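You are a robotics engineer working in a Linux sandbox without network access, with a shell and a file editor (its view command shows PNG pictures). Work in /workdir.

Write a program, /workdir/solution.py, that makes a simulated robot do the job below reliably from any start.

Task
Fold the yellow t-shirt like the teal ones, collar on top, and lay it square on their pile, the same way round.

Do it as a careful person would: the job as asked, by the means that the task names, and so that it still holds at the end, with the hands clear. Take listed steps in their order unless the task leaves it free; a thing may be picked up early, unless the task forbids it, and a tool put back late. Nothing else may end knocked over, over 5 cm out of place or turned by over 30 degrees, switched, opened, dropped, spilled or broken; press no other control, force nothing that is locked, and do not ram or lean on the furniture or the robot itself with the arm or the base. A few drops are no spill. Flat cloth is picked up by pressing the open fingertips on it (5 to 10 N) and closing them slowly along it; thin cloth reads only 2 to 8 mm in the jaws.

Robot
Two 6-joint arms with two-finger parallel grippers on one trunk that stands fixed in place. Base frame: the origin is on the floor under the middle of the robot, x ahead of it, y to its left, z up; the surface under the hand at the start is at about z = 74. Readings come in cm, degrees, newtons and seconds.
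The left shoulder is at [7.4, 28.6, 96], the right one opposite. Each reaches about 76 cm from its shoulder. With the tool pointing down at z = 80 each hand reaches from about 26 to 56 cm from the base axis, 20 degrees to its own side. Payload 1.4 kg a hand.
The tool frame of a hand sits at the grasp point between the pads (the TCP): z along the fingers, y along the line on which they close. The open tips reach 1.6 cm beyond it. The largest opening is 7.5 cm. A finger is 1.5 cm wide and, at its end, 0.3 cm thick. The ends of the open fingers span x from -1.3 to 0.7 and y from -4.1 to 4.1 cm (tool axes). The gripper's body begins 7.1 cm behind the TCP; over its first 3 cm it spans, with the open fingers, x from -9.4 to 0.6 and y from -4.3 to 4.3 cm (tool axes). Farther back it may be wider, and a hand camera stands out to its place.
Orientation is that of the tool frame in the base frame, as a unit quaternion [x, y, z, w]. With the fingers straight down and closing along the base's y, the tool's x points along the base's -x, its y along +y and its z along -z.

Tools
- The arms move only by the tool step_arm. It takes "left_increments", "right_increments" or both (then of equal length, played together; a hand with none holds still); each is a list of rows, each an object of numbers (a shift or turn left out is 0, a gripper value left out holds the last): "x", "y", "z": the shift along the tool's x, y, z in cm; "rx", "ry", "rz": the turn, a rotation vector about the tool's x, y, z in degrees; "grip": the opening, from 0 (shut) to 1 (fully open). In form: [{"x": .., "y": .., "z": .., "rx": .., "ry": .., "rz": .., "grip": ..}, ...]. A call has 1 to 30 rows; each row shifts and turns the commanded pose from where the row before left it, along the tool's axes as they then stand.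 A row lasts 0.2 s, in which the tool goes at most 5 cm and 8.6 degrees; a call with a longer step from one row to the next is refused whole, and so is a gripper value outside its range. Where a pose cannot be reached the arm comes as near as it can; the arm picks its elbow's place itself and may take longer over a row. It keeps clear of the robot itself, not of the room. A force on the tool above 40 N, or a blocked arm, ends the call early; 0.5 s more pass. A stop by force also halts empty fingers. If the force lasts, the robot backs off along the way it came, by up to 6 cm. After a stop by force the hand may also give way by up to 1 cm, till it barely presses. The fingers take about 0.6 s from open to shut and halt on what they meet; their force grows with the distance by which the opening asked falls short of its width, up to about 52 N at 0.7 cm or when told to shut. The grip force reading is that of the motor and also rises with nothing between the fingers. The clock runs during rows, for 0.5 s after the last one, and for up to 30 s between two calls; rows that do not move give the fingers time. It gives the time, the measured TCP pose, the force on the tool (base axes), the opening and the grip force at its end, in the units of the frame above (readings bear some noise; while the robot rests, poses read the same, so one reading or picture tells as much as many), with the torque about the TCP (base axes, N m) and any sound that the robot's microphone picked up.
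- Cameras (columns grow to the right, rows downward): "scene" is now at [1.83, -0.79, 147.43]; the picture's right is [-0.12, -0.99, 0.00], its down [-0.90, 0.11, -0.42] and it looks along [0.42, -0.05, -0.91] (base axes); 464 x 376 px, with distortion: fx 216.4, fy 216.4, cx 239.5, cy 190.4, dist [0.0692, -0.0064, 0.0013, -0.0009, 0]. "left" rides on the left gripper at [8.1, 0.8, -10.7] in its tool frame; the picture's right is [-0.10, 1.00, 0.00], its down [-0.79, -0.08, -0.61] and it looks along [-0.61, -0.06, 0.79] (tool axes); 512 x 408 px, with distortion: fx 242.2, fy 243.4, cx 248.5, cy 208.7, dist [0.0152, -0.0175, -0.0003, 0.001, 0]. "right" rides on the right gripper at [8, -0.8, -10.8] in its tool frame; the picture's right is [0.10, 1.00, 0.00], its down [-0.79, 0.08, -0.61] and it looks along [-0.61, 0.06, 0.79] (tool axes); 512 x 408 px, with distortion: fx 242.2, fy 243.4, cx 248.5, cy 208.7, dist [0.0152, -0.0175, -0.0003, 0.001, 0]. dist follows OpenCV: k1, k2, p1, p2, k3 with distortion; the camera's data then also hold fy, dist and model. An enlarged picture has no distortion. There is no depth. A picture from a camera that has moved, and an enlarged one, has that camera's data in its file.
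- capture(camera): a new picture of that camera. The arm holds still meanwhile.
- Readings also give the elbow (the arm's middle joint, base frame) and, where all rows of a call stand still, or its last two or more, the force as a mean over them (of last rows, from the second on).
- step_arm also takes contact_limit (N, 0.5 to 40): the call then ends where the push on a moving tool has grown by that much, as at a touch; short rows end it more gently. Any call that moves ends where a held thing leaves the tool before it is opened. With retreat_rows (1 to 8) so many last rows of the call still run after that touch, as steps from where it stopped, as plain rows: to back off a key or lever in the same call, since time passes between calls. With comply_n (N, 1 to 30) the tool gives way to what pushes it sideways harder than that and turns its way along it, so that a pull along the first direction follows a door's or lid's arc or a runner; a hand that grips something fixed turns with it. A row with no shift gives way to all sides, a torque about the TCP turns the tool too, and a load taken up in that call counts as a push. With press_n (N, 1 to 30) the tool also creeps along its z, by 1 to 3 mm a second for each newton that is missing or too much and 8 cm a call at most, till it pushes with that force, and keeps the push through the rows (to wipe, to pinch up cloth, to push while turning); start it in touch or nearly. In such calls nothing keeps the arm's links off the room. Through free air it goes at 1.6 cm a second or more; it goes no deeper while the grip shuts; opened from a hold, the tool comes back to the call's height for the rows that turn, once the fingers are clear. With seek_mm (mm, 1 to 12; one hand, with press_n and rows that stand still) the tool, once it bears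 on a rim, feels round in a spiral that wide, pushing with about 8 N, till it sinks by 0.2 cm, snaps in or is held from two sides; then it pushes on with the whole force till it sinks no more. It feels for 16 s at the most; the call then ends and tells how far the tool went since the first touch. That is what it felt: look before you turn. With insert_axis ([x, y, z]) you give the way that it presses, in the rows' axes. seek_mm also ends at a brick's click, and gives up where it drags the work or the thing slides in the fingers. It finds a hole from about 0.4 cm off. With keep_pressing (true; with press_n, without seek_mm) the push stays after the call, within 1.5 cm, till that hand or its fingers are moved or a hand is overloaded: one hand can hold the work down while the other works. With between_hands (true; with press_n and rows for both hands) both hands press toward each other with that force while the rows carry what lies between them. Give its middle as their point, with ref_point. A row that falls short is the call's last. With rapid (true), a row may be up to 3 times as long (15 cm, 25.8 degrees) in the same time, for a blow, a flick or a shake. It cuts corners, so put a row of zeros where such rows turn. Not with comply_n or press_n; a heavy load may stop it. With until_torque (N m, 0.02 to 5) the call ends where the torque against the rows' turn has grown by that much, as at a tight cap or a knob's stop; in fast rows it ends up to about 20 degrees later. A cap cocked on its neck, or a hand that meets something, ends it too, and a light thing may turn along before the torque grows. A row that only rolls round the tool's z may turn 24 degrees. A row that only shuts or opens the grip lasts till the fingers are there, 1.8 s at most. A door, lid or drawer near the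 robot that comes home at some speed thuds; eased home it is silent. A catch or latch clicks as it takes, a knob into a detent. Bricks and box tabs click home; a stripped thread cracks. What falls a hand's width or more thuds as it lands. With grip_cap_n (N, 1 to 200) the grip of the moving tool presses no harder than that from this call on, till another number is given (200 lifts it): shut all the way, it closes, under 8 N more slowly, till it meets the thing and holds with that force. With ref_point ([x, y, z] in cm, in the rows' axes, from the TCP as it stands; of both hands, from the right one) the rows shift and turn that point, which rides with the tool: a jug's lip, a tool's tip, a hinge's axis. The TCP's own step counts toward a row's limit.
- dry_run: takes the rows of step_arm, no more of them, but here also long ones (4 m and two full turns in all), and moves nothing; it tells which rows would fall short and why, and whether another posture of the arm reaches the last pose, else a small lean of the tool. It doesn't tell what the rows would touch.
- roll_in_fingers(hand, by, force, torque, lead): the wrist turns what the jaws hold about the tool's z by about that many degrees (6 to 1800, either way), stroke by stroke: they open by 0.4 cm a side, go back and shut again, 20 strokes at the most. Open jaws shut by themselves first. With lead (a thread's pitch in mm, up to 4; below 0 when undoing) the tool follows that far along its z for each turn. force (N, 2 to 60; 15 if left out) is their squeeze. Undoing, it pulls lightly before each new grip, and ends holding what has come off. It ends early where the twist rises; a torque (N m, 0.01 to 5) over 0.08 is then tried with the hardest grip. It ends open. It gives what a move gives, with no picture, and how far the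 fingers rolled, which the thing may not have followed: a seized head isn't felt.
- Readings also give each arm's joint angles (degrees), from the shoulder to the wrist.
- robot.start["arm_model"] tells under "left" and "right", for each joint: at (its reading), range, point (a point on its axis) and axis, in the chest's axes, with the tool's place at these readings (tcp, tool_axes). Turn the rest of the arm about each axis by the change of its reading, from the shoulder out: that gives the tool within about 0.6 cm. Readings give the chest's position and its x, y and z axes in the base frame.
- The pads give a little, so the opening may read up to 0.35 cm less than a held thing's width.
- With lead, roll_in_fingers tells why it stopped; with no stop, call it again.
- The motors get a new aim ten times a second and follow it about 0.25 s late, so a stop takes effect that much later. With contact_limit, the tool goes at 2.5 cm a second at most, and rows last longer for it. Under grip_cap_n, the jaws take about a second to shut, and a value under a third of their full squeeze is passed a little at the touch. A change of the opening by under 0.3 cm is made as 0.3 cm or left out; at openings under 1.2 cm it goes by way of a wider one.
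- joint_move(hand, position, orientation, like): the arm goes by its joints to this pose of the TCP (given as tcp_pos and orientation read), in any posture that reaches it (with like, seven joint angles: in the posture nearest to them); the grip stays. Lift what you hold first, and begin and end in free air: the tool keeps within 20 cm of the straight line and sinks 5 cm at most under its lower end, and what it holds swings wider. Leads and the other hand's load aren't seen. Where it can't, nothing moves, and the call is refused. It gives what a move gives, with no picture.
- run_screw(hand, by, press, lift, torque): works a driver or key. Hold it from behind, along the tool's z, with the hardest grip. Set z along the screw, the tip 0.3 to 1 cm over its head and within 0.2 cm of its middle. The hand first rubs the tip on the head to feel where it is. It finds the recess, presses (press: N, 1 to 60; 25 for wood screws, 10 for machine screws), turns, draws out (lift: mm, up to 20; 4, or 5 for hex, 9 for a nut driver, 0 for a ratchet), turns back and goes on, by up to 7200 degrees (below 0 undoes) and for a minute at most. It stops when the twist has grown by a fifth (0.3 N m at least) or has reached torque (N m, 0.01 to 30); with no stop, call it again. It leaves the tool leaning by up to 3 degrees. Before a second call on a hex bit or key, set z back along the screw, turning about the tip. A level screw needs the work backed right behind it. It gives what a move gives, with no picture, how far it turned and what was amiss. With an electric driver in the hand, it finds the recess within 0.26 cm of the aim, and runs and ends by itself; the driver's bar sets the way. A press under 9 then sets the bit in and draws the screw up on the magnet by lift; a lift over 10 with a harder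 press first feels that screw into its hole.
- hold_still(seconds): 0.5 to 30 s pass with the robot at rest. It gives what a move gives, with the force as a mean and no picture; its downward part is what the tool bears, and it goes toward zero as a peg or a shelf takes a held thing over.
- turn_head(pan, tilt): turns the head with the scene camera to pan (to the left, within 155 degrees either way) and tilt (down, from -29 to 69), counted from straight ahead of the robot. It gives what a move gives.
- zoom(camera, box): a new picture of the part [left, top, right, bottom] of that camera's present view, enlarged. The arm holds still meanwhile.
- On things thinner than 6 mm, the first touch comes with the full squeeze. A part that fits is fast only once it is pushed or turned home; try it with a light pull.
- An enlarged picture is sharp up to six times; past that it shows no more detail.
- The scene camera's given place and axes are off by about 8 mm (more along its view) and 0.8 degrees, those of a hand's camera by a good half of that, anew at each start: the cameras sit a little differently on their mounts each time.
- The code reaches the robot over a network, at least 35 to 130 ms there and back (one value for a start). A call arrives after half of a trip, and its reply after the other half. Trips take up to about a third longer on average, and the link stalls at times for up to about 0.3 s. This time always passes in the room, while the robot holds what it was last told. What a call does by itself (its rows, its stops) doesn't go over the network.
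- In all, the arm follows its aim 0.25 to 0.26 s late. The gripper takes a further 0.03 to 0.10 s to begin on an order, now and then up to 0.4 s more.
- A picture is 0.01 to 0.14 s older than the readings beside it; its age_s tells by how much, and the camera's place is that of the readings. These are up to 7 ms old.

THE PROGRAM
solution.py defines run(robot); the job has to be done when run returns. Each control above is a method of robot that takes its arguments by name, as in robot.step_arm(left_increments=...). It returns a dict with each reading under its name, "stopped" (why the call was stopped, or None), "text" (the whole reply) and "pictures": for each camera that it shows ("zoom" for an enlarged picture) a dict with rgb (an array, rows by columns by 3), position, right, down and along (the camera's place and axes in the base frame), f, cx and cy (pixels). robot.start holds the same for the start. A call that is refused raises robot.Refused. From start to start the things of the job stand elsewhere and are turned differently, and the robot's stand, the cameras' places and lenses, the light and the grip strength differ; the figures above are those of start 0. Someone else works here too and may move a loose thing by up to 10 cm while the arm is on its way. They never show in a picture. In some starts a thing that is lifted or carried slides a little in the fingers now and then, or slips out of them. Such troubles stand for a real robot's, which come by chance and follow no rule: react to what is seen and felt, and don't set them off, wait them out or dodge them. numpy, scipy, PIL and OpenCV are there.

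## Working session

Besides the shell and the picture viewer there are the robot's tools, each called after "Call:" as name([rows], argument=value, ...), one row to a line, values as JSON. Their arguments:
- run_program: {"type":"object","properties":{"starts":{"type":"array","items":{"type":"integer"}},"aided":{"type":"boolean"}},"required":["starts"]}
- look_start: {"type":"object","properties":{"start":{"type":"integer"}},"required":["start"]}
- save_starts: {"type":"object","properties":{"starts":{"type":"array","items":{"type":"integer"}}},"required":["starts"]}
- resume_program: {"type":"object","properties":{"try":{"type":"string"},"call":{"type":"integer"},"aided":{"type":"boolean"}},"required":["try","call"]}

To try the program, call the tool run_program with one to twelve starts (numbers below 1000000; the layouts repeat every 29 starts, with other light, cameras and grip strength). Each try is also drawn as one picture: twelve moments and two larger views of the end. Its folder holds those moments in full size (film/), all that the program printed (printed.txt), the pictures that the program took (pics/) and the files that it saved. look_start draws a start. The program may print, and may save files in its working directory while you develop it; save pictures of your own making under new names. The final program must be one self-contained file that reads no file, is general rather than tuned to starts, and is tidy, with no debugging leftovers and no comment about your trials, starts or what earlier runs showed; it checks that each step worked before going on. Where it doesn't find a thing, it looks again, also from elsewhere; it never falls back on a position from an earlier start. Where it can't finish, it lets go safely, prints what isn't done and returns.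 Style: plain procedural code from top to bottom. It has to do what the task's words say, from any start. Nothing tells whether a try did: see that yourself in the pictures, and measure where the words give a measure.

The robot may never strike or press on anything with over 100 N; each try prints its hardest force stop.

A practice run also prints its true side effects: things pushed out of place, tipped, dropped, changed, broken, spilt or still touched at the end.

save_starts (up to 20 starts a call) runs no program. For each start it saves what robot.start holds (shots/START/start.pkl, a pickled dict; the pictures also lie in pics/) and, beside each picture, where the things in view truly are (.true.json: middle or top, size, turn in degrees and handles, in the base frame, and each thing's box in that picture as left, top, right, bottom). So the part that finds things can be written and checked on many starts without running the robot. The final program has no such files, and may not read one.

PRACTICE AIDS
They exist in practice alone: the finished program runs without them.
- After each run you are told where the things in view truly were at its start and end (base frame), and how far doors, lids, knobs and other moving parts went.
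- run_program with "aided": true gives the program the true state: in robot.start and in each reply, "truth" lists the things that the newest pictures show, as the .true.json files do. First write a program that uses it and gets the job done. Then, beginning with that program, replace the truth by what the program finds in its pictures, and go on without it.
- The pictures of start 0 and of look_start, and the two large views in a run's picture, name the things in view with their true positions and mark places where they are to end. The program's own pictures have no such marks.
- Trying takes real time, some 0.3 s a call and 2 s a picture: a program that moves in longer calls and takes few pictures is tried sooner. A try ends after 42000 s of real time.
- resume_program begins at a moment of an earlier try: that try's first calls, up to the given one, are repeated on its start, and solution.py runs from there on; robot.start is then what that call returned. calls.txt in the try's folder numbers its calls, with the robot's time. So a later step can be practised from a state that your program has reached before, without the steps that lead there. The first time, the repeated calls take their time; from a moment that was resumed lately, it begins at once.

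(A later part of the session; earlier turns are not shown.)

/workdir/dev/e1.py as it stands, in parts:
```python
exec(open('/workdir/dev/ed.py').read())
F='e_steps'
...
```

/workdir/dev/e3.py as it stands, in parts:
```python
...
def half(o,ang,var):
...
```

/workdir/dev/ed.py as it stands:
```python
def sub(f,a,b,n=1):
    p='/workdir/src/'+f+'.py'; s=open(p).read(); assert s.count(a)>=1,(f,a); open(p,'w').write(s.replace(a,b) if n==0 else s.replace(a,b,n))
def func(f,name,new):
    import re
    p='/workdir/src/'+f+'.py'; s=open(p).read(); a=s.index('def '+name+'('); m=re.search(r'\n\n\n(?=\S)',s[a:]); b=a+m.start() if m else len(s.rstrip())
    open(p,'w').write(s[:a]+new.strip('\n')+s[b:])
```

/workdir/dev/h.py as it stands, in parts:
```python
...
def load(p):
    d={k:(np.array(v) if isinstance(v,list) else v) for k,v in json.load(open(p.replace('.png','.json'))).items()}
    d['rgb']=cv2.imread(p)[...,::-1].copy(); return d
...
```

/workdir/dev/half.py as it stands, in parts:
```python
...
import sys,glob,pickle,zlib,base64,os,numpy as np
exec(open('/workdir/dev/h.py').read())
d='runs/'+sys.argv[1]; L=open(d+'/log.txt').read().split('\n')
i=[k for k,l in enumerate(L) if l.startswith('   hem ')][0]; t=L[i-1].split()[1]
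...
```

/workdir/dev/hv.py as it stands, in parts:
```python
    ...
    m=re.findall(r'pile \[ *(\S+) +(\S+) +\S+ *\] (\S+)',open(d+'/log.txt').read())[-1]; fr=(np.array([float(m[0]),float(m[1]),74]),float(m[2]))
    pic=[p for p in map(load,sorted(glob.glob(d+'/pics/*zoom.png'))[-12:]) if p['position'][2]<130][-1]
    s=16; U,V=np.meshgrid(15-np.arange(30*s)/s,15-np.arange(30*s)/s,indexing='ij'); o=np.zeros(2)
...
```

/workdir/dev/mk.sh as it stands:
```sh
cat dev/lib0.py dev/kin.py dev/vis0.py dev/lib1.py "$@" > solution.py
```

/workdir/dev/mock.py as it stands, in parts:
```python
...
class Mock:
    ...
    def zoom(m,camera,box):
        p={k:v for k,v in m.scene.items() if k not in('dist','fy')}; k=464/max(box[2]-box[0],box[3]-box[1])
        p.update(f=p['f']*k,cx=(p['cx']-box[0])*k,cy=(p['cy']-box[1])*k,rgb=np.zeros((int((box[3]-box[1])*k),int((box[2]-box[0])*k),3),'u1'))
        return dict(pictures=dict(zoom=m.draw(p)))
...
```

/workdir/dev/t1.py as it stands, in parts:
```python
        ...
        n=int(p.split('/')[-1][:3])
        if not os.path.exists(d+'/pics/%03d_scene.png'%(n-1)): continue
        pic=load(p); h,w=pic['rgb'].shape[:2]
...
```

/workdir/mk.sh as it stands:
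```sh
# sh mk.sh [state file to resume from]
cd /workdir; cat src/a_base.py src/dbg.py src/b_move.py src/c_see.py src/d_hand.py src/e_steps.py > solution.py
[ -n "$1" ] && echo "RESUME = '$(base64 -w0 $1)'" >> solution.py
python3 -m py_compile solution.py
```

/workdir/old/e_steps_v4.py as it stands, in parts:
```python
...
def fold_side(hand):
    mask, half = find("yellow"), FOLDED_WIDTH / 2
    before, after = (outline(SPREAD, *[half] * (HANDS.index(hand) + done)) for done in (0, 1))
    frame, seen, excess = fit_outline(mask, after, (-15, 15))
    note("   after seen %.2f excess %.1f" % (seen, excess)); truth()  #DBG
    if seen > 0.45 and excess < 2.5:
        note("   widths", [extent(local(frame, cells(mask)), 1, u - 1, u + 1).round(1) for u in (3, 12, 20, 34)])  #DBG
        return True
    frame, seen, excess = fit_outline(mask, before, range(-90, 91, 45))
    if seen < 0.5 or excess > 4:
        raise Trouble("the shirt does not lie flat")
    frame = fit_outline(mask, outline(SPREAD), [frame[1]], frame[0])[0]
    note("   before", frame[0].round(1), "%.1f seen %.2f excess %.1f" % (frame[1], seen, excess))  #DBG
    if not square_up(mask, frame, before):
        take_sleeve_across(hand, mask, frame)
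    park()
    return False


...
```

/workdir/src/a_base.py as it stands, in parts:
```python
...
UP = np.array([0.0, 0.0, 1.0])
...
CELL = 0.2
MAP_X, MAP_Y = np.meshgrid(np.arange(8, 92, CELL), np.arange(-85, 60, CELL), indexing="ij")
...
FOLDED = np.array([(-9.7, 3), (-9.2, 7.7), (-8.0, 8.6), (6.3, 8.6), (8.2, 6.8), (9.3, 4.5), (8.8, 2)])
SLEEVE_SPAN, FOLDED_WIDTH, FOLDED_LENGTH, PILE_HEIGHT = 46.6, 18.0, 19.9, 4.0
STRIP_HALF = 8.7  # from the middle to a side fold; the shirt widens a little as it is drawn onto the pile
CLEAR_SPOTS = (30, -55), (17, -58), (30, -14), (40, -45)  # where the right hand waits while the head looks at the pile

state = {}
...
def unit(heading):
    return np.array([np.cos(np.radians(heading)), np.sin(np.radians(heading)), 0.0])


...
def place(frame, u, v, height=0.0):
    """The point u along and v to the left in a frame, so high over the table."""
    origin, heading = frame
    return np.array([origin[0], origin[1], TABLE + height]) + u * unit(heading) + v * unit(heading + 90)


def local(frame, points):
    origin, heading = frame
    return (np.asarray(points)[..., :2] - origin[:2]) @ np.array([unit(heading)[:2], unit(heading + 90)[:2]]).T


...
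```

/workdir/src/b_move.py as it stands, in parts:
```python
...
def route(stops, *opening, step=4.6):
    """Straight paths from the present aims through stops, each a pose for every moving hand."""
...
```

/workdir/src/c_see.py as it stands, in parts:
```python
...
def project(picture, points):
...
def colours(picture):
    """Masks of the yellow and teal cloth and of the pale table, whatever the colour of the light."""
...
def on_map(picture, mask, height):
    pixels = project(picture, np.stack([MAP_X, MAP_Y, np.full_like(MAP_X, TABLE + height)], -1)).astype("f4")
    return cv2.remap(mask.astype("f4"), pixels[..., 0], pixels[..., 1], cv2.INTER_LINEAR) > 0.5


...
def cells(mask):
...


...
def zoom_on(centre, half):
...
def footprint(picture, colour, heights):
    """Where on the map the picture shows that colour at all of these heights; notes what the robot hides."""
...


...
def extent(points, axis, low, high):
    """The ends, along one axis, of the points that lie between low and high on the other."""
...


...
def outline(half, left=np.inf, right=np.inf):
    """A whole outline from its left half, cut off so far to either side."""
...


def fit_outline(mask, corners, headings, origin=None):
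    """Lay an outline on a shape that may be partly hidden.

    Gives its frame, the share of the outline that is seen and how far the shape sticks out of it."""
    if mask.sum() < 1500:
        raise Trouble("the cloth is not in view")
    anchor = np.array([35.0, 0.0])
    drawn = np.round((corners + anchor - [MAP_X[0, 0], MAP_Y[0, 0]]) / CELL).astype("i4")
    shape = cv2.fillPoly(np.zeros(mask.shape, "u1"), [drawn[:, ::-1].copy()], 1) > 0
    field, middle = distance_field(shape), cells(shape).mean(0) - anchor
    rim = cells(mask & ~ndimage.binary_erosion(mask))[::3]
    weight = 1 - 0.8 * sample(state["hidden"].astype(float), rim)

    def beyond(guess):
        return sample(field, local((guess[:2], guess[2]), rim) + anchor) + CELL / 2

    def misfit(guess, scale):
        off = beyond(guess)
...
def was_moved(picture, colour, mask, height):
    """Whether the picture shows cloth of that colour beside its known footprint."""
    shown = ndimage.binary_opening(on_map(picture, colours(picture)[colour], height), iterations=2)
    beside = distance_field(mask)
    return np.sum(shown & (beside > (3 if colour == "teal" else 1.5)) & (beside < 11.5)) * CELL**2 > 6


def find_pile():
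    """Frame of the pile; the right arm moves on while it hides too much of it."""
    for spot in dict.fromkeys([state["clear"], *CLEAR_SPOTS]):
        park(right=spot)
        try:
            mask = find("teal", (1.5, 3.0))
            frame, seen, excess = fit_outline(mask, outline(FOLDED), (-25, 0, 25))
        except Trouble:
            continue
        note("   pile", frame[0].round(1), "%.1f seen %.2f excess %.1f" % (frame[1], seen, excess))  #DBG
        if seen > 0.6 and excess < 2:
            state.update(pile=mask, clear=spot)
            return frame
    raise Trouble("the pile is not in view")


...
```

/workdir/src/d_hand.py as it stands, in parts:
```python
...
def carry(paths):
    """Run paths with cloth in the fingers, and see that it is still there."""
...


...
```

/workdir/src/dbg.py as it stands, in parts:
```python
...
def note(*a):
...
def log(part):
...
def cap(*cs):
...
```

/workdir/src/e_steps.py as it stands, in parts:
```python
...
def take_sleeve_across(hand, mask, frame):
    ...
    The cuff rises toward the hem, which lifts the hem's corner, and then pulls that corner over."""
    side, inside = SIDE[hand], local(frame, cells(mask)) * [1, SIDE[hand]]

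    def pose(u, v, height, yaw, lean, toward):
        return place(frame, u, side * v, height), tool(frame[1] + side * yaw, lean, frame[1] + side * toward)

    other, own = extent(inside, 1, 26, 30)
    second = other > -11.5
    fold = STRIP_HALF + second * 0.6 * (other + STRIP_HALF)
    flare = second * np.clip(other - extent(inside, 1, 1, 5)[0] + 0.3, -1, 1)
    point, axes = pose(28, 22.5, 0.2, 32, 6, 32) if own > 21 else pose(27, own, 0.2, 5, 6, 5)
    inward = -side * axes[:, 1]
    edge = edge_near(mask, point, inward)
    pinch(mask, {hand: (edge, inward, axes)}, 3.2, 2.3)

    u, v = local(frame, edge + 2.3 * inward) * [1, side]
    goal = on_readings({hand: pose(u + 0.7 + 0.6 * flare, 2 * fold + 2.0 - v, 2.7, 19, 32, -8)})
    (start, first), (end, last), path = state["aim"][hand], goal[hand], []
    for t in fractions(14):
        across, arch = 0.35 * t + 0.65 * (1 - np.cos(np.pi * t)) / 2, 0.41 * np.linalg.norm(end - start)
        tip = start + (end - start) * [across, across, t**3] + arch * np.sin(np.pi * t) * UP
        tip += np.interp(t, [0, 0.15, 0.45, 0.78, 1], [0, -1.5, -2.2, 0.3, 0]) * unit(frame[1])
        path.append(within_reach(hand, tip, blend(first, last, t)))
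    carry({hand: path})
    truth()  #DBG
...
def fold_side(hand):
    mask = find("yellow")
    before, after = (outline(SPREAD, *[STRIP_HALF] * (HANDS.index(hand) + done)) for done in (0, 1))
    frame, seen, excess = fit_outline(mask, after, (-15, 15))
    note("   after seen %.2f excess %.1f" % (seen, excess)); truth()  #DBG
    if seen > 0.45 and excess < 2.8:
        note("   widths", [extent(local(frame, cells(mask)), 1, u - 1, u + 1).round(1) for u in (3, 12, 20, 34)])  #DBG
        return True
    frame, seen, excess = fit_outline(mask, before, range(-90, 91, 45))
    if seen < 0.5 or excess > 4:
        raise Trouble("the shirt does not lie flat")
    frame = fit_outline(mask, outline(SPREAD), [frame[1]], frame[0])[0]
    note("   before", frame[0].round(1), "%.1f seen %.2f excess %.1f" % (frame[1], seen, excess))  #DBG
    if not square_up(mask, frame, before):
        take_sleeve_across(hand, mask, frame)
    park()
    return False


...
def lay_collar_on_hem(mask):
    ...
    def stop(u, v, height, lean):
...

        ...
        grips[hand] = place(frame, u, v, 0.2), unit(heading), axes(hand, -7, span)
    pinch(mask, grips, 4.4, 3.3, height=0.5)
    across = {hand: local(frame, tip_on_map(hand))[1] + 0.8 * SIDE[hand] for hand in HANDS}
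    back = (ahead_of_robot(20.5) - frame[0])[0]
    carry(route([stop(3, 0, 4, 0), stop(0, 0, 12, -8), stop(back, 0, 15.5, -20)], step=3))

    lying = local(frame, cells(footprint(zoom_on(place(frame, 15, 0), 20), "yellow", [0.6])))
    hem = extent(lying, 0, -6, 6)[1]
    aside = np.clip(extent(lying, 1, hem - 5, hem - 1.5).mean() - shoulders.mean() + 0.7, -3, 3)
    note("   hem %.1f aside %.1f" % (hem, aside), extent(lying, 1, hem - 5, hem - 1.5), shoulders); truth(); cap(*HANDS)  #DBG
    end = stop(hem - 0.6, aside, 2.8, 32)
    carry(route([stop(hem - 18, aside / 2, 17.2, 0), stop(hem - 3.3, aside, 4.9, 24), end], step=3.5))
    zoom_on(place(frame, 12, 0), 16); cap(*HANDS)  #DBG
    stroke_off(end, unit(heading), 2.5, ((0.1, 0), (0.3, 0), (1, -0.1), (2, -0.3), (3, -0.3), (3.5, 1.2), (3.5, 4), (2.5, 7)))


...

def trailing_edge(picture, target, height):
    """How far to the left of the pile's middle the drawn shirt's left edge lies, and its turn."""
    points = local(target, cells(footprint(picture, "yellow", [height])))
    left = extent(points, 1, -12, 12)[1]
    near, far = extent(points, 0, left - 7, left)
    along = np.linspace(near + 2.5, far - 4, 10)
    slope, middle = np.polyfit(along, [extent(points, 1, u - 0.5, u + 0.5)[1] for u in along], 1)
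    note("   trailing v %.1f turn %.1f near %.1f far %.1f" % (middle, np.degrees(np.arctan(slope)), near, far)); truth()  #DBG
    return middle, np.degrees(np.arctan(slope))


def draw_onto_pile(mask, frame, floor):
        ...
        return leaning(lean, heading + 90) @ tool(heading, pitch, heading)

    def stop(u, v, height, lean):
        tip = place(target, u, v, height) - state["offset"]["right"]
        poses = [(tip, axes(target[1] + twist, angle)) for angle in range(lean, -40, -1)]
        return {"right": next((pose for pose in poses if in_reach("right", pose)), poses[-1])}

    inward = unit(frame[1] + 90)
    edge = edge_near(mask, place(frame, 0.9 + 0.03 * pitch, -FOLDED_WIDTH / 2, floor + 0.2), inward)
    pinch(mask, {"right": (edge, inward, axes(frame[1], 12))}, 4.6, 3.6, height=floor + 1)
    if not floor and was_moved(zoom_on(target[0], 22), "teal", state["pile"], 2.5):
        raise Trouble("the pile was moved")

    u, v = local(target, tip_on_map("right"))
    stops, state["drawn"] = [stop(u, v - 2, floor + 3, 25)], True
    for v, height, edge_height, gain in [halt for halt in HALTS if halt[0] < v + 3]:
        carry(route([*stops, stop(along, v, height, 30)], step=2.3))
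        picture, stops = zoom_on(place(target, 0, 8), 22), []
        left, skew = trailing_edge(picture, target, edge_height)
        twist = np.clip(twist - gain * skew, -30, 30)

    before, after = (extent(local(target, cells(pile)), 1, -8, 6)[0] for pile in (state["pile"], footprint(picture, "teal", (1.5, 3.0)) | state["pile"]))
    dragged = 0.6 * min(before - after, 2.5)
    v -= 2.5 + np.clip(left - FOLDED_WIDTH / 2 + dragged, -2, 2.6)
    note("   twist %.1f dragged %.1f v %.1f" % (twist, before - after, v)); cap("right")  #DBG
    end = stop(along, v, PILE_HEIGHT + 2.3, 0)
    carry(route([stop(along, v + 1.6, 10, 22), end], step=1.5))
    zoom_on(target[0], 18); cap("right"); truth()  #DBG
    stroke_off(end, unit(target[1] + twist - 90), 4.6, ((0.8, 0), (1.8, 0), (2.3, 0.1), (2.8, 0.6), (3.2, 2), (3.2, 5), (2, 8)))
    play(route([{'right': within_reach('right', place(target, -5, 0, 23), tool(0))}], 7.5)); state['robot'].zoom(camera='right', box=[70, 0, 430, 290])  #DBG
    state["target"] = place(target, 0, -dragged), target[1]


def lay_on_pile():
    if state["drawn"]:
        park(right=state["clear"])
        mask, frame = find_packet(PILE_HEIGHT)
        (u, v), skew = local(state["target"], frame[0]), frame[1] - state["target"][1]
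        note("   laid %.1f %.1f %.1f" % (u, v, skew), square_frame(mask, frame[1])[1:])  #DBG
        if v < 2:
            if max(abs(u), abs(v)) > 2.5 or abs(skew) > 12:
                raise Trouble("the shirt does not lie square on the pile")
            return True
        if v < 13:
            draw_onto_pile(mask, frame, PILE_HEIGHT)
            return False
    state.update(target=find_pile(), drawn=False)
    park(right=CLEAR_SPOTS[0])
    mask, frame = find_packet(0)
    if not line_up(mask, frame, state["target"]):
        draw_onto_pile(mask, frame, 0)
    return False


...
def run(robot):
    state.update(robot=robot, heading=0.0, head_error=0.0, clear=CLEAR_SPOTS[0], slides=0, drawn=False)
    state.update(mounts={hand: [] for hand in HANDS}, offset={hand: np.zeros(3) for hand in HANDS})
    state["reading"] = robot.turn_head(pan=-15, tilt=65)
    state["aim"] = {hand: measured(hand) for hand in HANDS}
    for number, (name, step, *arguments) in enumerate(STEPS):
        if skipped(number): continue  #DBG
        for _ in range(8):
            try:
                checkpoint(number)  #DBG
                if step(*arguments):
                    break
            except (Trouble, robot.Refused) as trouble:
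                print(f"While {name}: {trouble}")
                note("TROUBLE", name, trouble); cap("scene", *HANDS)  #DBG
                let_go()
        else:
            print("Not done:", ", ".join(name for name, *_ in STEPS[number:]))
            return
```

View /workdir/pics/a.png

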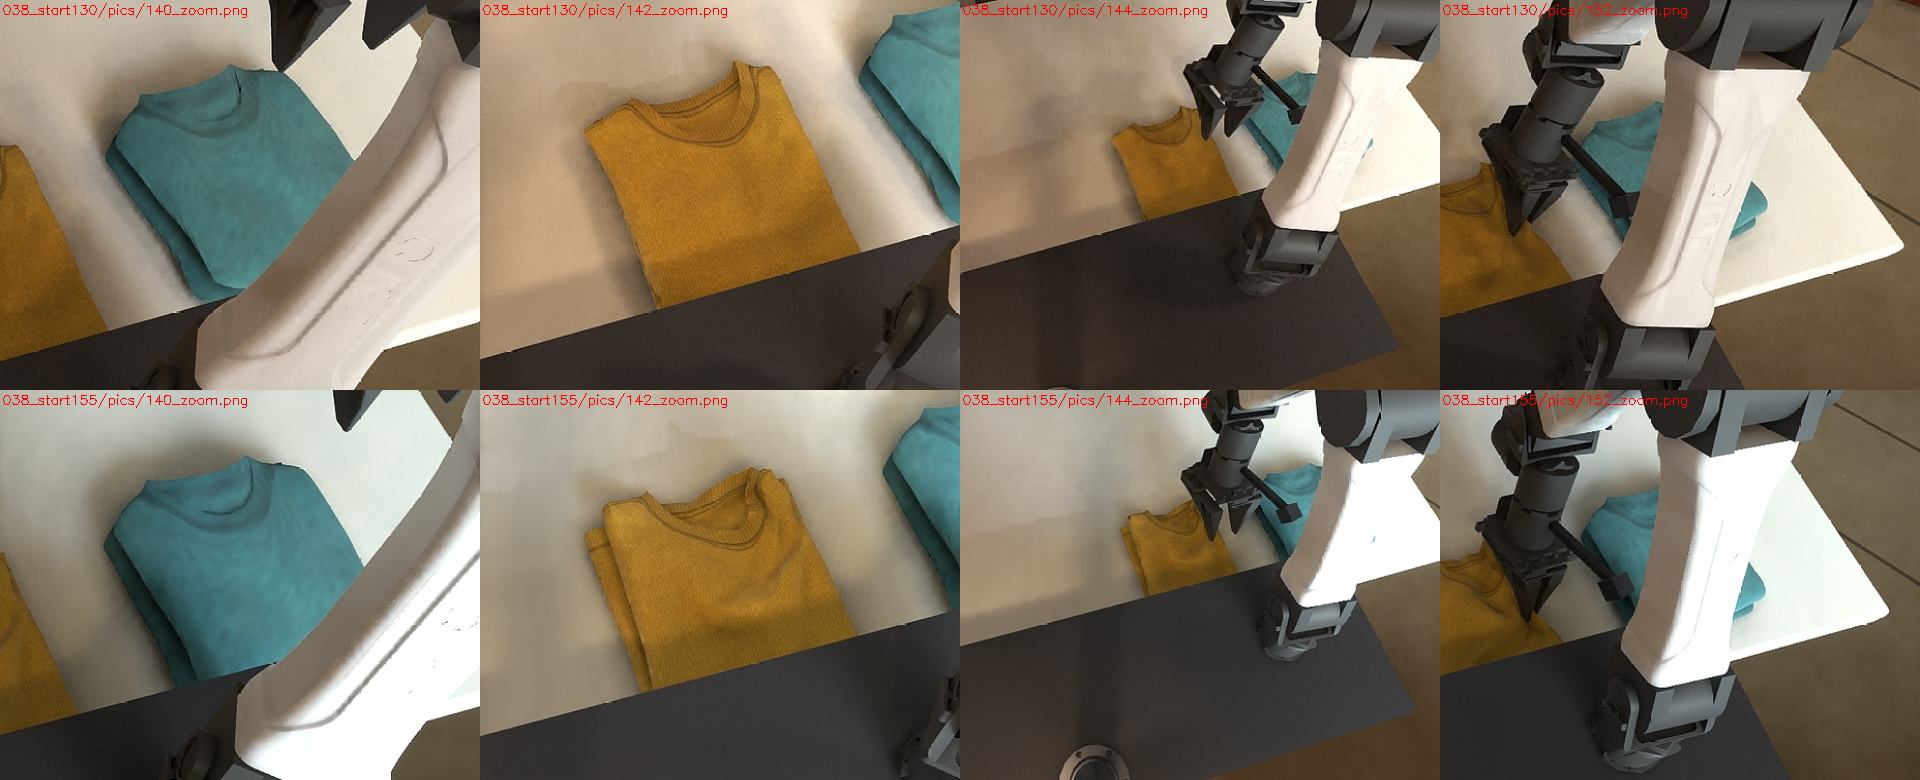

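```bash
cd /workdir; cat > dev/pk.py <<'E'
# packets after the half fold and after the line-up, each in its own frame
exec(open('/workdir/dev/h.py').read())
import re
ims=[]
for a in sys.argv[1:]:
    d=sorted(glob.glob('runs/*'+a))[-1]; L=open(d+'/log.txt').read()
    fr=[(np.array([float(m[0]),float(m[1]),74]),float(m[2])) for m in re.findall(r'packet \[ *(\S+) +(\S+) +\S+ *\] (\S+)',L)][:2]
    zs=[p for p in sorted(glob.glob(d+'/pics/*zoom.png')) if os.path.exists(d+'/pics/%03d_scene.png'%(int(p.split('/')[-1][:3])-1))]
    P=[load(p) for p in zs]; mid=lambda p,c: colours(p)[c][p['rgb'].shape[0]//2,p['rgb'].shape[1]//2]
    ks=[i for i in range(1,len(P)) if mid(P[i],'yellow') and not mid(P[i-1],'yellow') and cells(footprint(P[i],'yellow',[1])).shape[0]*CELL**2<500][:2]
    for k,f in zip(ks,fr):
        s=12; U,V=np.meshgrid(13-np.arange(26*s)/s,13-np.arange(26*s)/s,indexing='ij')
        uv=project(P[k],f[0]+U[...,None]*unit(f[1])+V[...,None]*unit(f[1]+90)+1.2*UP).astype('f4'); im=cv2.remap(P[k]['rgb'],uv[...,0],uv[...,1],cv2.INTER_LINEAR)
        cv2.putText(im,d[5:]+' %.0f %.0f %.0f'%(*f[0][:2],f[1]),(2,12),0,.45,(255,0,0)); ims.append(im)
while len(ims)%6: ims.append(ims[0]*0)
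cv2.imwrite('pics/a.png',np.vstack([np.hstack(ims[i:i+6]) for i in range(0,len(ims),6)])[...,::-1])
E
python3 dev/pk.py $(ls runs | grep ^038) 037_start109 037_start127
```

```text
(no output)
```

View /workdir/pics/a.png

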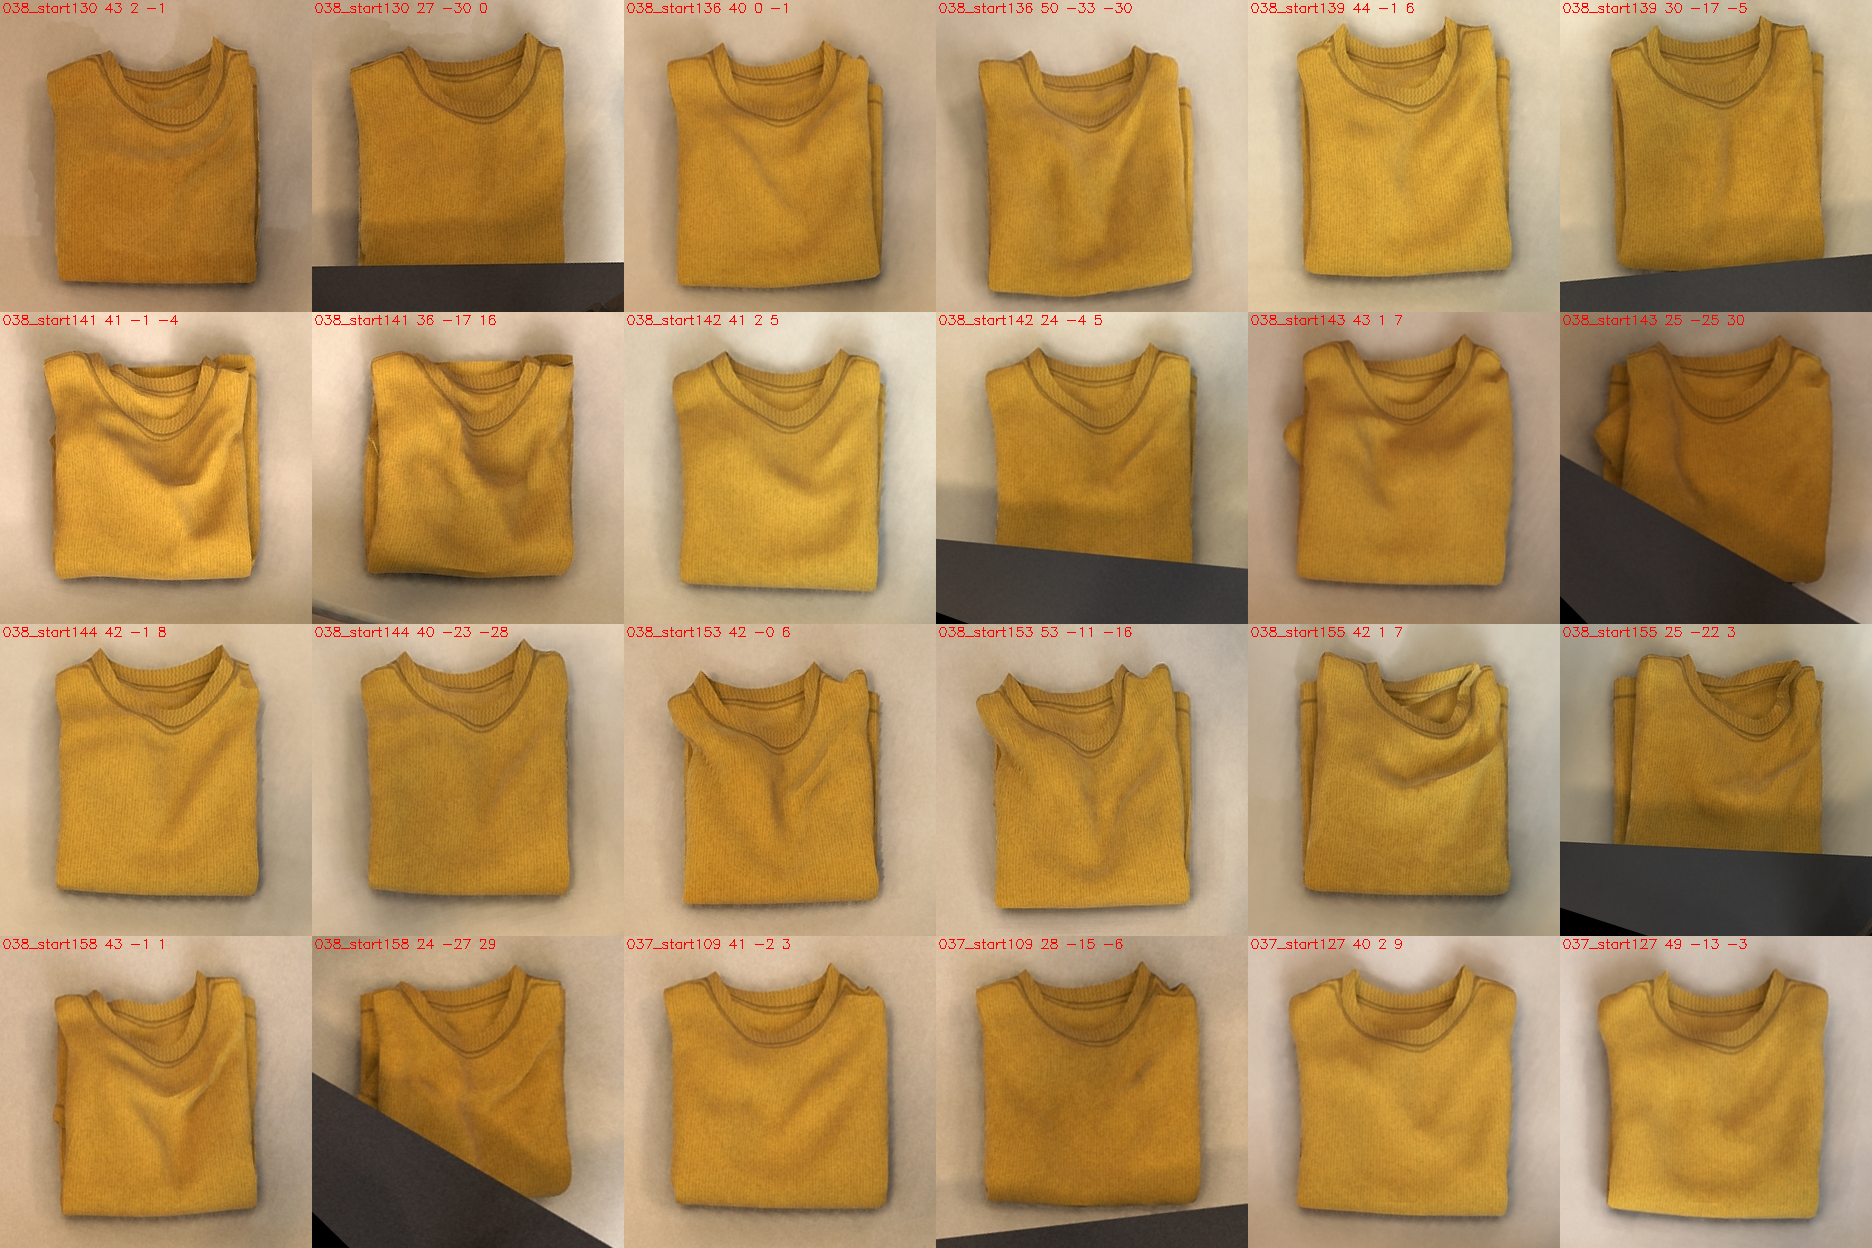

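```bash
cd /workdir; cp src/e_steps.py old/e_steps_v5.py; python3 - <<'E'
exec(open('dev/ed.py').read())
sub('a_base','STRIP_HALF = 8.7  # from the middle to a side fold; the shirt widens a little as it is drawn onto the pile\n','')
sub('a_base','SLEEVE_SPAN, FOLDED_WIDTH, FOLDED_LENGTH, PILE_HEIGHT = 46.6, 18.0, 19.9, 4.0','SLEEVE_SPAN, HALF_WIDTH, FOLDED_LENGTH, PILE_HEIGHT = 46.6, 9.0, 19.9, 4.0')
sub('e_steps','STRIP_HALF','HALF_WIDTH',0)
sub('e_steps','FOLDED_WIDTH / 2','HALF_WIDTH',0)
sub('e_steps','2 * fold + 2.0 - v','2 * fold + 2.2 - v')
sub('e_steps','excess < 2.8','excess < 2.5')
sub('e_steps','shoulders.mean() + 0.7, -3, 3)','shoulders.mean() + 0.5, -3, 3)')
sub('e_steps','end = stop(hem - 0.6, aside, 2.8, 32)','end = stop(hem - 1.3, aside, 2.8, 32)')
sub('e_steps','    carry(route([stop(hem - 18, aside / 2, 17.2, 0), stop(hem - 3.3, aside, 4.9, 24), end], step=3.5))',
'''    # The way is low enough that the sleeves cannot swing open, and high enough not to drag the lower half.
    way = (22, 14, -5), (16, 10.3, 12), (6.5, 10.3, 25), (2.9, 7, 30)
    carry(route([*(stop(hem - short, aside * min(1, 6 / short), height, lean) for short, height, lean in way), end], step=3.5))''')
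s=open('src/e_steps.py').read()
a=s.index('    before, after = (extent(local(target'); b=s.index('    end = stop(along, v, PILE_HEIGHT')
s=s[:a]+'''    v = -7.5 - np.clip((left - 11.2) / 2, -1, 1.5)
    note("   twist %.1f v %.1f" % (twist, v)); cap("right")  #DBG
'''+s[b:]
s=s.replace('''    state["target"] = place(target, 0, -dragged), target[1]
''','').replace('''        picture, stops = zoom_on(place(target, 0, 8), 22), []
        left, skew = trailing_edge(picture, target, edge_height)
        twist = np.clip(twist - gain * skew, -30, 30)
''','''        left, skew = trailing_edge(target, edge_height)
        stops, twist = [], np.clip(twist - gain * skew, -30, 30)
''').replace('def trailing_edge(picture, target, height):','def trailing_edge(target, height):').replace('cells(footprint(picture, "yellow", [height]))','cells(footprint(zoom_on(place(target, 0, 8), 22), "yellow", [height]))')
s=s.replace('''        if v < 2:
            if max(abs(u), abs(v)) > 2.5 or abs(skew) > 12:''','''        # The top of the pile gives way to the right as the shirt is drawn over it.
        if v < 1.5:
            if abs(u) > 2.5 or v < -4 or abs(skew) > 15:''')
open('src/e_steps.py','w').write(s)
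sub('c_see','''def fit_outline(''','''def filled(corners):
    pixels = np.round((corners - [MAP_X[0, 0], MAP_Y[0, 0]]) / CELL).astype("i4")
    return cv2.fillPoly(np.zeros(MAP_X.shape, "u1"), [pixels[:, ::-1].copy()], 1) > 0


def fit_outline(''')
sub('c_see','''    drawn = np.round((corners + anchor - [MAP_X[0, 0], MAP_Y[0, 0]]) / CELL).astype("i4")
    shape = cv2.fillPoly(np.zeros(mask.shape, "u1"), [drawn[:, ::-1].copy()], 1) > 0
''','''    shape = filled(corners + anchor)
''')
sub('c_see','''            state.update(pile=mask, clear=spot)''','''            whole = filled(np.array([place(frame, u, v)[:2] for u, v in outline(FOLDED)]))
            state.update(pile=mask | whole, clear=spot)''')
sub('c_see','''on_map(picture, colours(picture)[colour], height), iterations=2)''','''on_map(picture, colours(picture)[colour], height) & ~state["hidden"], iterations=2)''')
sub('e_steps','for _ in range(8):','for _ in range(10):')
E
grep -n FOLDED_WIDTH src/*.py dev/*.py; sh mk.sh; python3 dev/mock.py 0 14 2>&1 | tail -5
```

```text
dev/e1.py:3:sub(F,'''    fold = FOLDED_WIDTH / 2 + (0.6 * (other + FOLDED_WIDTH / 2) if other > -11.5 else 0)
dev/e1.py:5:    fold = FOLDED_WIDTH / 2 + second * 0.6 * (other + FOLDED_WIDTH / 2)
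0 stage 4 clock 122 cpu 7.5 [-0.1 -2.4] -0.2 
14 stage 4 clock 123 cpu 7.6 [-0.4 -2.4] 0.1 
```

Call:
run_program(starts=[159,184,172,187,170,166,175,181,164,161], aided=false)

```text
start 159: the program ran to its end; ended at 144 s after 152 calls; force stops 0; side effects: none; picture: runs/041_start159/film.png
truly, at the start (base frame, cm): yellow t-shirt middle [40.2, -8.7, 74.2], its own corners (two of the hem, then the upper outer ends) [[17.4, -20.1, 74.2], [22.5, 9.6, 74.2], [54.0, 12.3, 74.3], [46.3, -33.1, 74.3]], the middle of its top edge [57.9, -11.7, 74.2], 100% lying open; folded teal t-shirt middle [28.5, -54.8, 77.0], turned -85.0 degrees; folded teal t-shirt middle [27.9, -54.3, 75.0], turned -88.0 degrees
truly, at the end (base frame, cm): yellow t-shirt middle [27.5, -55.6, 79.3], its own corners (two of the hem, then the upper outer ends) [[35.5, -49.4, 78.7], [33.6, -62.1, 78.6], [31.7, -51.3, 79.2], [30.7, -57.0, 78.8]], the middle of its top edge [37.1, -55.3, 78.2], 29% lying open; folded teal t-shirt middle [28.7, -56.6, 77.0], turned -84.0 degrees; folded teal t-shirt middle [27.9, -54.6, 75.0], turned -88.0 degrees

start 184: the program ran to its end; ended at 139 s after 153 calls; force stops 0; side effects: none; picture: runs/041_start184/film.png
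truly, at the start (base frame, cm): yellow t-shirt middle [42.3, -2.4, 74.2], its own corners (two of the hem, then the upper outer ends) [[20.9, -16.3, 74.2], [22.7, 13.8, 74.2], [53.7, 20.0, 74.3], [51.0, -26.0, 74.3]], the middle of its top edge [60.3, -3.5, 74.2], 100% lying open; folded teal t-shirt middle [26.2, -49.6, 77.0], turned -89.0 degrees; folded teal t-shirt middle [25.7, -49.1, 75.0], turned -92.0 degrees
truly, at the end (base frame, cm): yellow t-shirt middle [25.0, -51.0, 79.4], its own corners (two of the hem, then the upper outer ends) [[32.5, -45.3, 78.7], [31.8, -57.3, 78.5], [28.4, -47.3, 80.2], [27.0, -46.8, 78.6]], the middle of its top edge [35.0, -52.0, 78.2], 29% lying open; folded teal t-shirt middle [26.2, -51.4, 77.0], turned -89.0 degrees; folded teal t-shirt middle [25.7, -49.2, 75.0], turned -91.0 degrees

start 172: the program ran to its end; ended at 126 s after 137 calls; force stops 0; side effects: none; picture: runs/041_start172/film.png
truly, at the start (base frame, cm): yellow t-shirt middle [43.2, 0.5, 74.2], its own corners (two of the hem, then the upper outer ends) [[22.8, -14.8, 74.2], [22.5, 15.3, 74.2], [53.1, 23.6, 74.3], [53.5, -22.4, 74.3]], the middle of its top edge [61.2, 0.7, 74.2], 100% lying open; folded teal t-shirt middle [40.6, -44.7, 77.0], turned -52.0 degrees; folded teal t-shirt middle [39.6, -45.3, 75.0], turned -55.0 degrees
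truly, at the end (base frame, cm): yellow t-shirt middle [40.6, -45.7, 79.3], its own corners (two of the hem, then the upper outer ends) [[43.2, -36.4, 78.6], [50.0, -46.9, 78.6], [41.9, -41.0, 79.1], [43.5, -44.9, 78.6]], the middle of its top edge [48.6, -40.1, 78.2], 30% lying open; folded teal t-shirt middle [41.5, -46.0, 77.0], turned -52.0 degrees; folded teal t-shirt middle [39.7, -45.5, 75.0], turned -55.0 degrees

start 187: the program ran to its end; ended at 196 s after 222 calls; force stops 0; side effects: none; picture: runs/041_start187/film.png
truly, at the start (base frame, cm): yellow t-shirt middle [39.5, -7.4, 74.2], its own corners (two of the hem, then the upper outer ends) [[17.9, -20.8, 74.2], [20.2, 9.2, 74.2], [51.3, 14.8, 74.3], [47.8, -31.1, 74.3]], the middle of its top edge [57.4, -8.7, 74.2], 100% lying open; folded teal t-shirt middle [38.1, -48.0, 77.0], turned -60.0 degrees; folded teal t-shirt middle [37.2, -47.9, 75.0], turned -63.0 degrees
truly, at the end (base frame, cm): yellow t-shirt middle [38.5, -49.7, 79.4], its own corners (two of the hem, then the upper outer ends) [[41.2, -40.5, 78.6], [46.7, -51.7, 78.5], [38.6, -44.8, 79.2], [44.2, -48.9, 79.2]], the middle of its top edge [47.5, -45.7, 78.2], 30% lying open; folded teal t-shirt middle [37.2, -47.9, 75.0], turned -63.0 degrees; folded teal t-shirt middle [38.9, -49.1, 77.0], turned -60.0 degrees
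While laying it on the pile: the shirt does not lie square on the pile
While laying it on the pile: the shirt does not lie square on the pile
While laying it on the pile: the shirt does not lie square on the pile
While laying it on the pile: the shirt does not lie square on the pile
While laying it on the pile: the shirt does not lie square on the pile
While laying it on the pile: the shirt does not lie square on the pile
While laying it on the pile: the shirt does not lie square on the pile
While laying it on the pile: the shirt does not lie square on the pile
Not done: laying it on the pile

start 170: the program ran to its end; ended at 154 s after 154 calls; force stops 0; side effects: none; picture: runs/041_start170/film.png
truly, at the start (base frame, cm): yellow t-shirt middle [51.4, 8.6, 74.2], its own corners (two of the hem, then the upper outer ends) [[29.7, -4.7, 74.2], [32.2, 25.3, 74.2], [63.3, 30.8, 74.3], [59.6, -15.1, 74.3]], the middle of its top edge [69.3, 7.2, 74.2], 100% lying open; folded teal t-shirt middle [44.9, -40.9, 77.0], turned -73.0 degrees; folded teal t-shirt middle [44.1, -40.2, 75.0], turned -75.0 degrees
truly, at the end (base frame, cm): yellow t-shirt middle [45.0, -41.7, 79.4], its own corners (two of the hem, then the upper outer ends) [[49.7, -34.1, 78.7], [52.3, -45.0, 78.6], [47.3, -36.5, 79.7], [49.9, -42.3, 79.3]], the middle of its top edge [54.7, -39.9, 78.2], 29% lying open; folded teal t-shirt middle [45.3, -42.3, 77.0], turned -75.0 degrees; folded teal t-shirt middle [44.2, -40.4, 75.0], turned -76.0 degrees

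start 166: the program ran to its end; ended at 139 s after 152 calls; force stops 0; side effects: none; picture: runs/041_start166/film.png
truly, at the start (base frame, cm): yellow t-shirt middle [39.1, -7.9, 74.2], its own corners (two of the hem, then the upper outer ends) [[19.3, -23.9, 74.2], [17.9, 6.2, 74.2], [48.1, 15.6, 74.3], [50.2, -30.4, 74.3]], the middle of its top edge [57.1, -7.1, 74.2], 100% lying open; folded teal t-shirt middle [28.8, -51.5, 77.0], turned -85.0 degrees; folded teal t-shirt middle [28.2, -51.0, 75.0], turned -88.0 degrees
truly, at the end (base frame, cm): yellow t-shirt middle [27.7, -53.3, 79.3], its own corners (two of the hem, then the upper outer ends) [[34.8, -47.6, 78.6], [33.8, -59.1, 78.6], [30.4, -49.7, 79.2], [31.6, -54.6, 79.4]], the middle of its top edge [38.1, -54.1, 78.2], 29% lying open; folded teal t-shirt middle [28.8, -53.2, 77.0], turned -87.0 degrees; folded teal t-shirt middle [28.2, -51.2, 75.0], turned -88.0 degrees

start 175: the program ran to its end; ended at 147 s after 152 calls; force stops 0; side effects: none; picture: runs/041_start175/film.png
truly, at the start (base frame, cm): yellow t-shirt middle [50.5, 0.8, 74.2], its own corners (two of the hem, then the upper outer ends) [[27.2, -9.6, 74.2], [33.7, 19.9, 74.2], [65.3, 21.1, 74.3], [55.4, -23.9, 74.3]], the middle of its top edge [68.1, -3.1, 74.2], 100% lying open; folded teal t-shirt middle [42.3, -39.5, 77.0], turned -100.0 degrees; folded teal t-shirt middle [41.6, -39.0, 75.0], turned -102.0 degrees
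truly, at the end (base frame, cm): yellow t-shirt middle [42.2, -38.9, 79.1], its own corners (two of the hem, then the upper outer ends) [[51.1, -35.1, 77.4], [47.6, -45.4, 78.6], [45.9, -36.7, 79.3], [45.4, -40.6, 79.3]], the middle of its top edge [50.4, -42.4, 78.5], 27% lying open; folded teal t-shirt middle [41.9, -43.0, 77.0], turned -101.0 degrees; folded teal t-shirt middle [41.5, -40.0, 75.0], turned -104.0 degrees

start 181: the program ran to its end; ended at 141 s after 155 calls; force stops 0; side effects: none; picture: runs/041_start181/film.png
truly, at the start (base frame, cm): yellow t-shirt middle [45.2, 4.6, 74.2], its own corners (two of the hem, then the upper outer ends) [[21.7, -5.3, 74.2], [28.7, 24.0, 74.2], [60.3, 24.6, 74.3], [49.7, -20.2, 74.3]], the middle of its top edge [62.7, 0.4, 74.2], 100% lying open; folded teal t-shirt middle [34.1, -33.6, 77.0], turned -83.0 degrees; folded teal t-shirt middle [33.5, -32.9, 75.0], turned -85.0 degrees
truly, at the end (base frame, cm): yellow t-shirt middle [33.6, -34.7, 79.4], its own corners (two of the hem, then the upper outer ends) [[40.6, -28.0, 78.6], [41.8, -40.8, 78.8], [35.8, -31.5, 79.9], [38.8, -35.2, 79.0]], the middle of its top edge [43.0, -33.3, 78.2], 29% lying open; folded teal t-shirt middle [34.3, -35.5, 77.0], turned -84.0 degrees; folded teal t-shirt middle [33.5, -33.0, 75.0], turned -85.0 degrees

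start 164: the program ran to its end; ended at 127 s after 137 calls; force stops 0; side effects: none; picture: runs/041_start164/film.png
truly, at the start (base frame, cm): yellow t-shirt middle [42.5, -0.5, 74.2], its own corners (two of the hem, then the upper outer ends) [[21.5, -14.9, 74.2], [22.5, 15.2, 74.2], [53.4, 22.1, 74.3], [51.8, -23.9, 74.3]], the middle of its top edge [60.5, -1.1, 74.2], 100% lying open; folded teal t-shirt middle [39.1, -49.9, 77.0], turned -77.0 degrees; folded teal t-shirt middle [38.4, -49.2, 75.0], turned -80.0 degrees
truly, at the end (base frame, cm): yellow t-shirt middle [38.0, -51.6, 79.3], its own corners (two of the hem, then the upper outer ends) [[44.8, -44.2, 79.0], [46.0, -56.2, 78.6], [40.9, -47.6, 79.0], [41.5, -53.7, 78.6]], the middle of its top edge [47.2, -48.4, 78.3], 29% lying open; folded teal t-shirt middle [39.5, -51.6, 77.0], turned -77.0 degrees; folded teal t-shirt middle [38.5, -49.9, 75.0], turned -80.0 degrees

start 161: the program ran to its end; ended at 145 s after 154 calls; force stops 0; side effects: none; picture: runs/041_start161/film.png
truly, at the start (base frame, cm): yellow t-shirt middle [46.6, 10.5, 74.2], its own corners (two of the hem, then the upper outer ends) [[22.5, 2.7, 74.2], [31.9, 31.3, 74.2], [63.5, 29.2, 74.3], [49.0, -14.5, 74.3]], the middle of its top edge [63.8, 4.9, 74.2], 100% lying open; folded teal t-shirt middle [44.7, -32.7, 77.0], turned -126.0 degrees; folded teal t-shirt middle [43.9, -31.6, 75.0], turned -129.0 degrees
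truly, at the end (base frame, cm): yellow t-shirt middle [44.1, -33.1, 79.3], its own corners (two of the hem, then the upper outer ends) [[53.6, -33.5, 78.6], [45.2, -41.1, 78.5], [49.4, -32.0, 79.6], [46.2, -36.1, 79.1]], the middle of its top edge [51.0, -39.6, 78.2], 29% lying open; folded teal t-shirt middle [43.8, -34.1, 77.0], turned -126.0 degrees; folded teal t-shirt middle [43.8, -31.6, 75.0], turned -129.0 degrees
```

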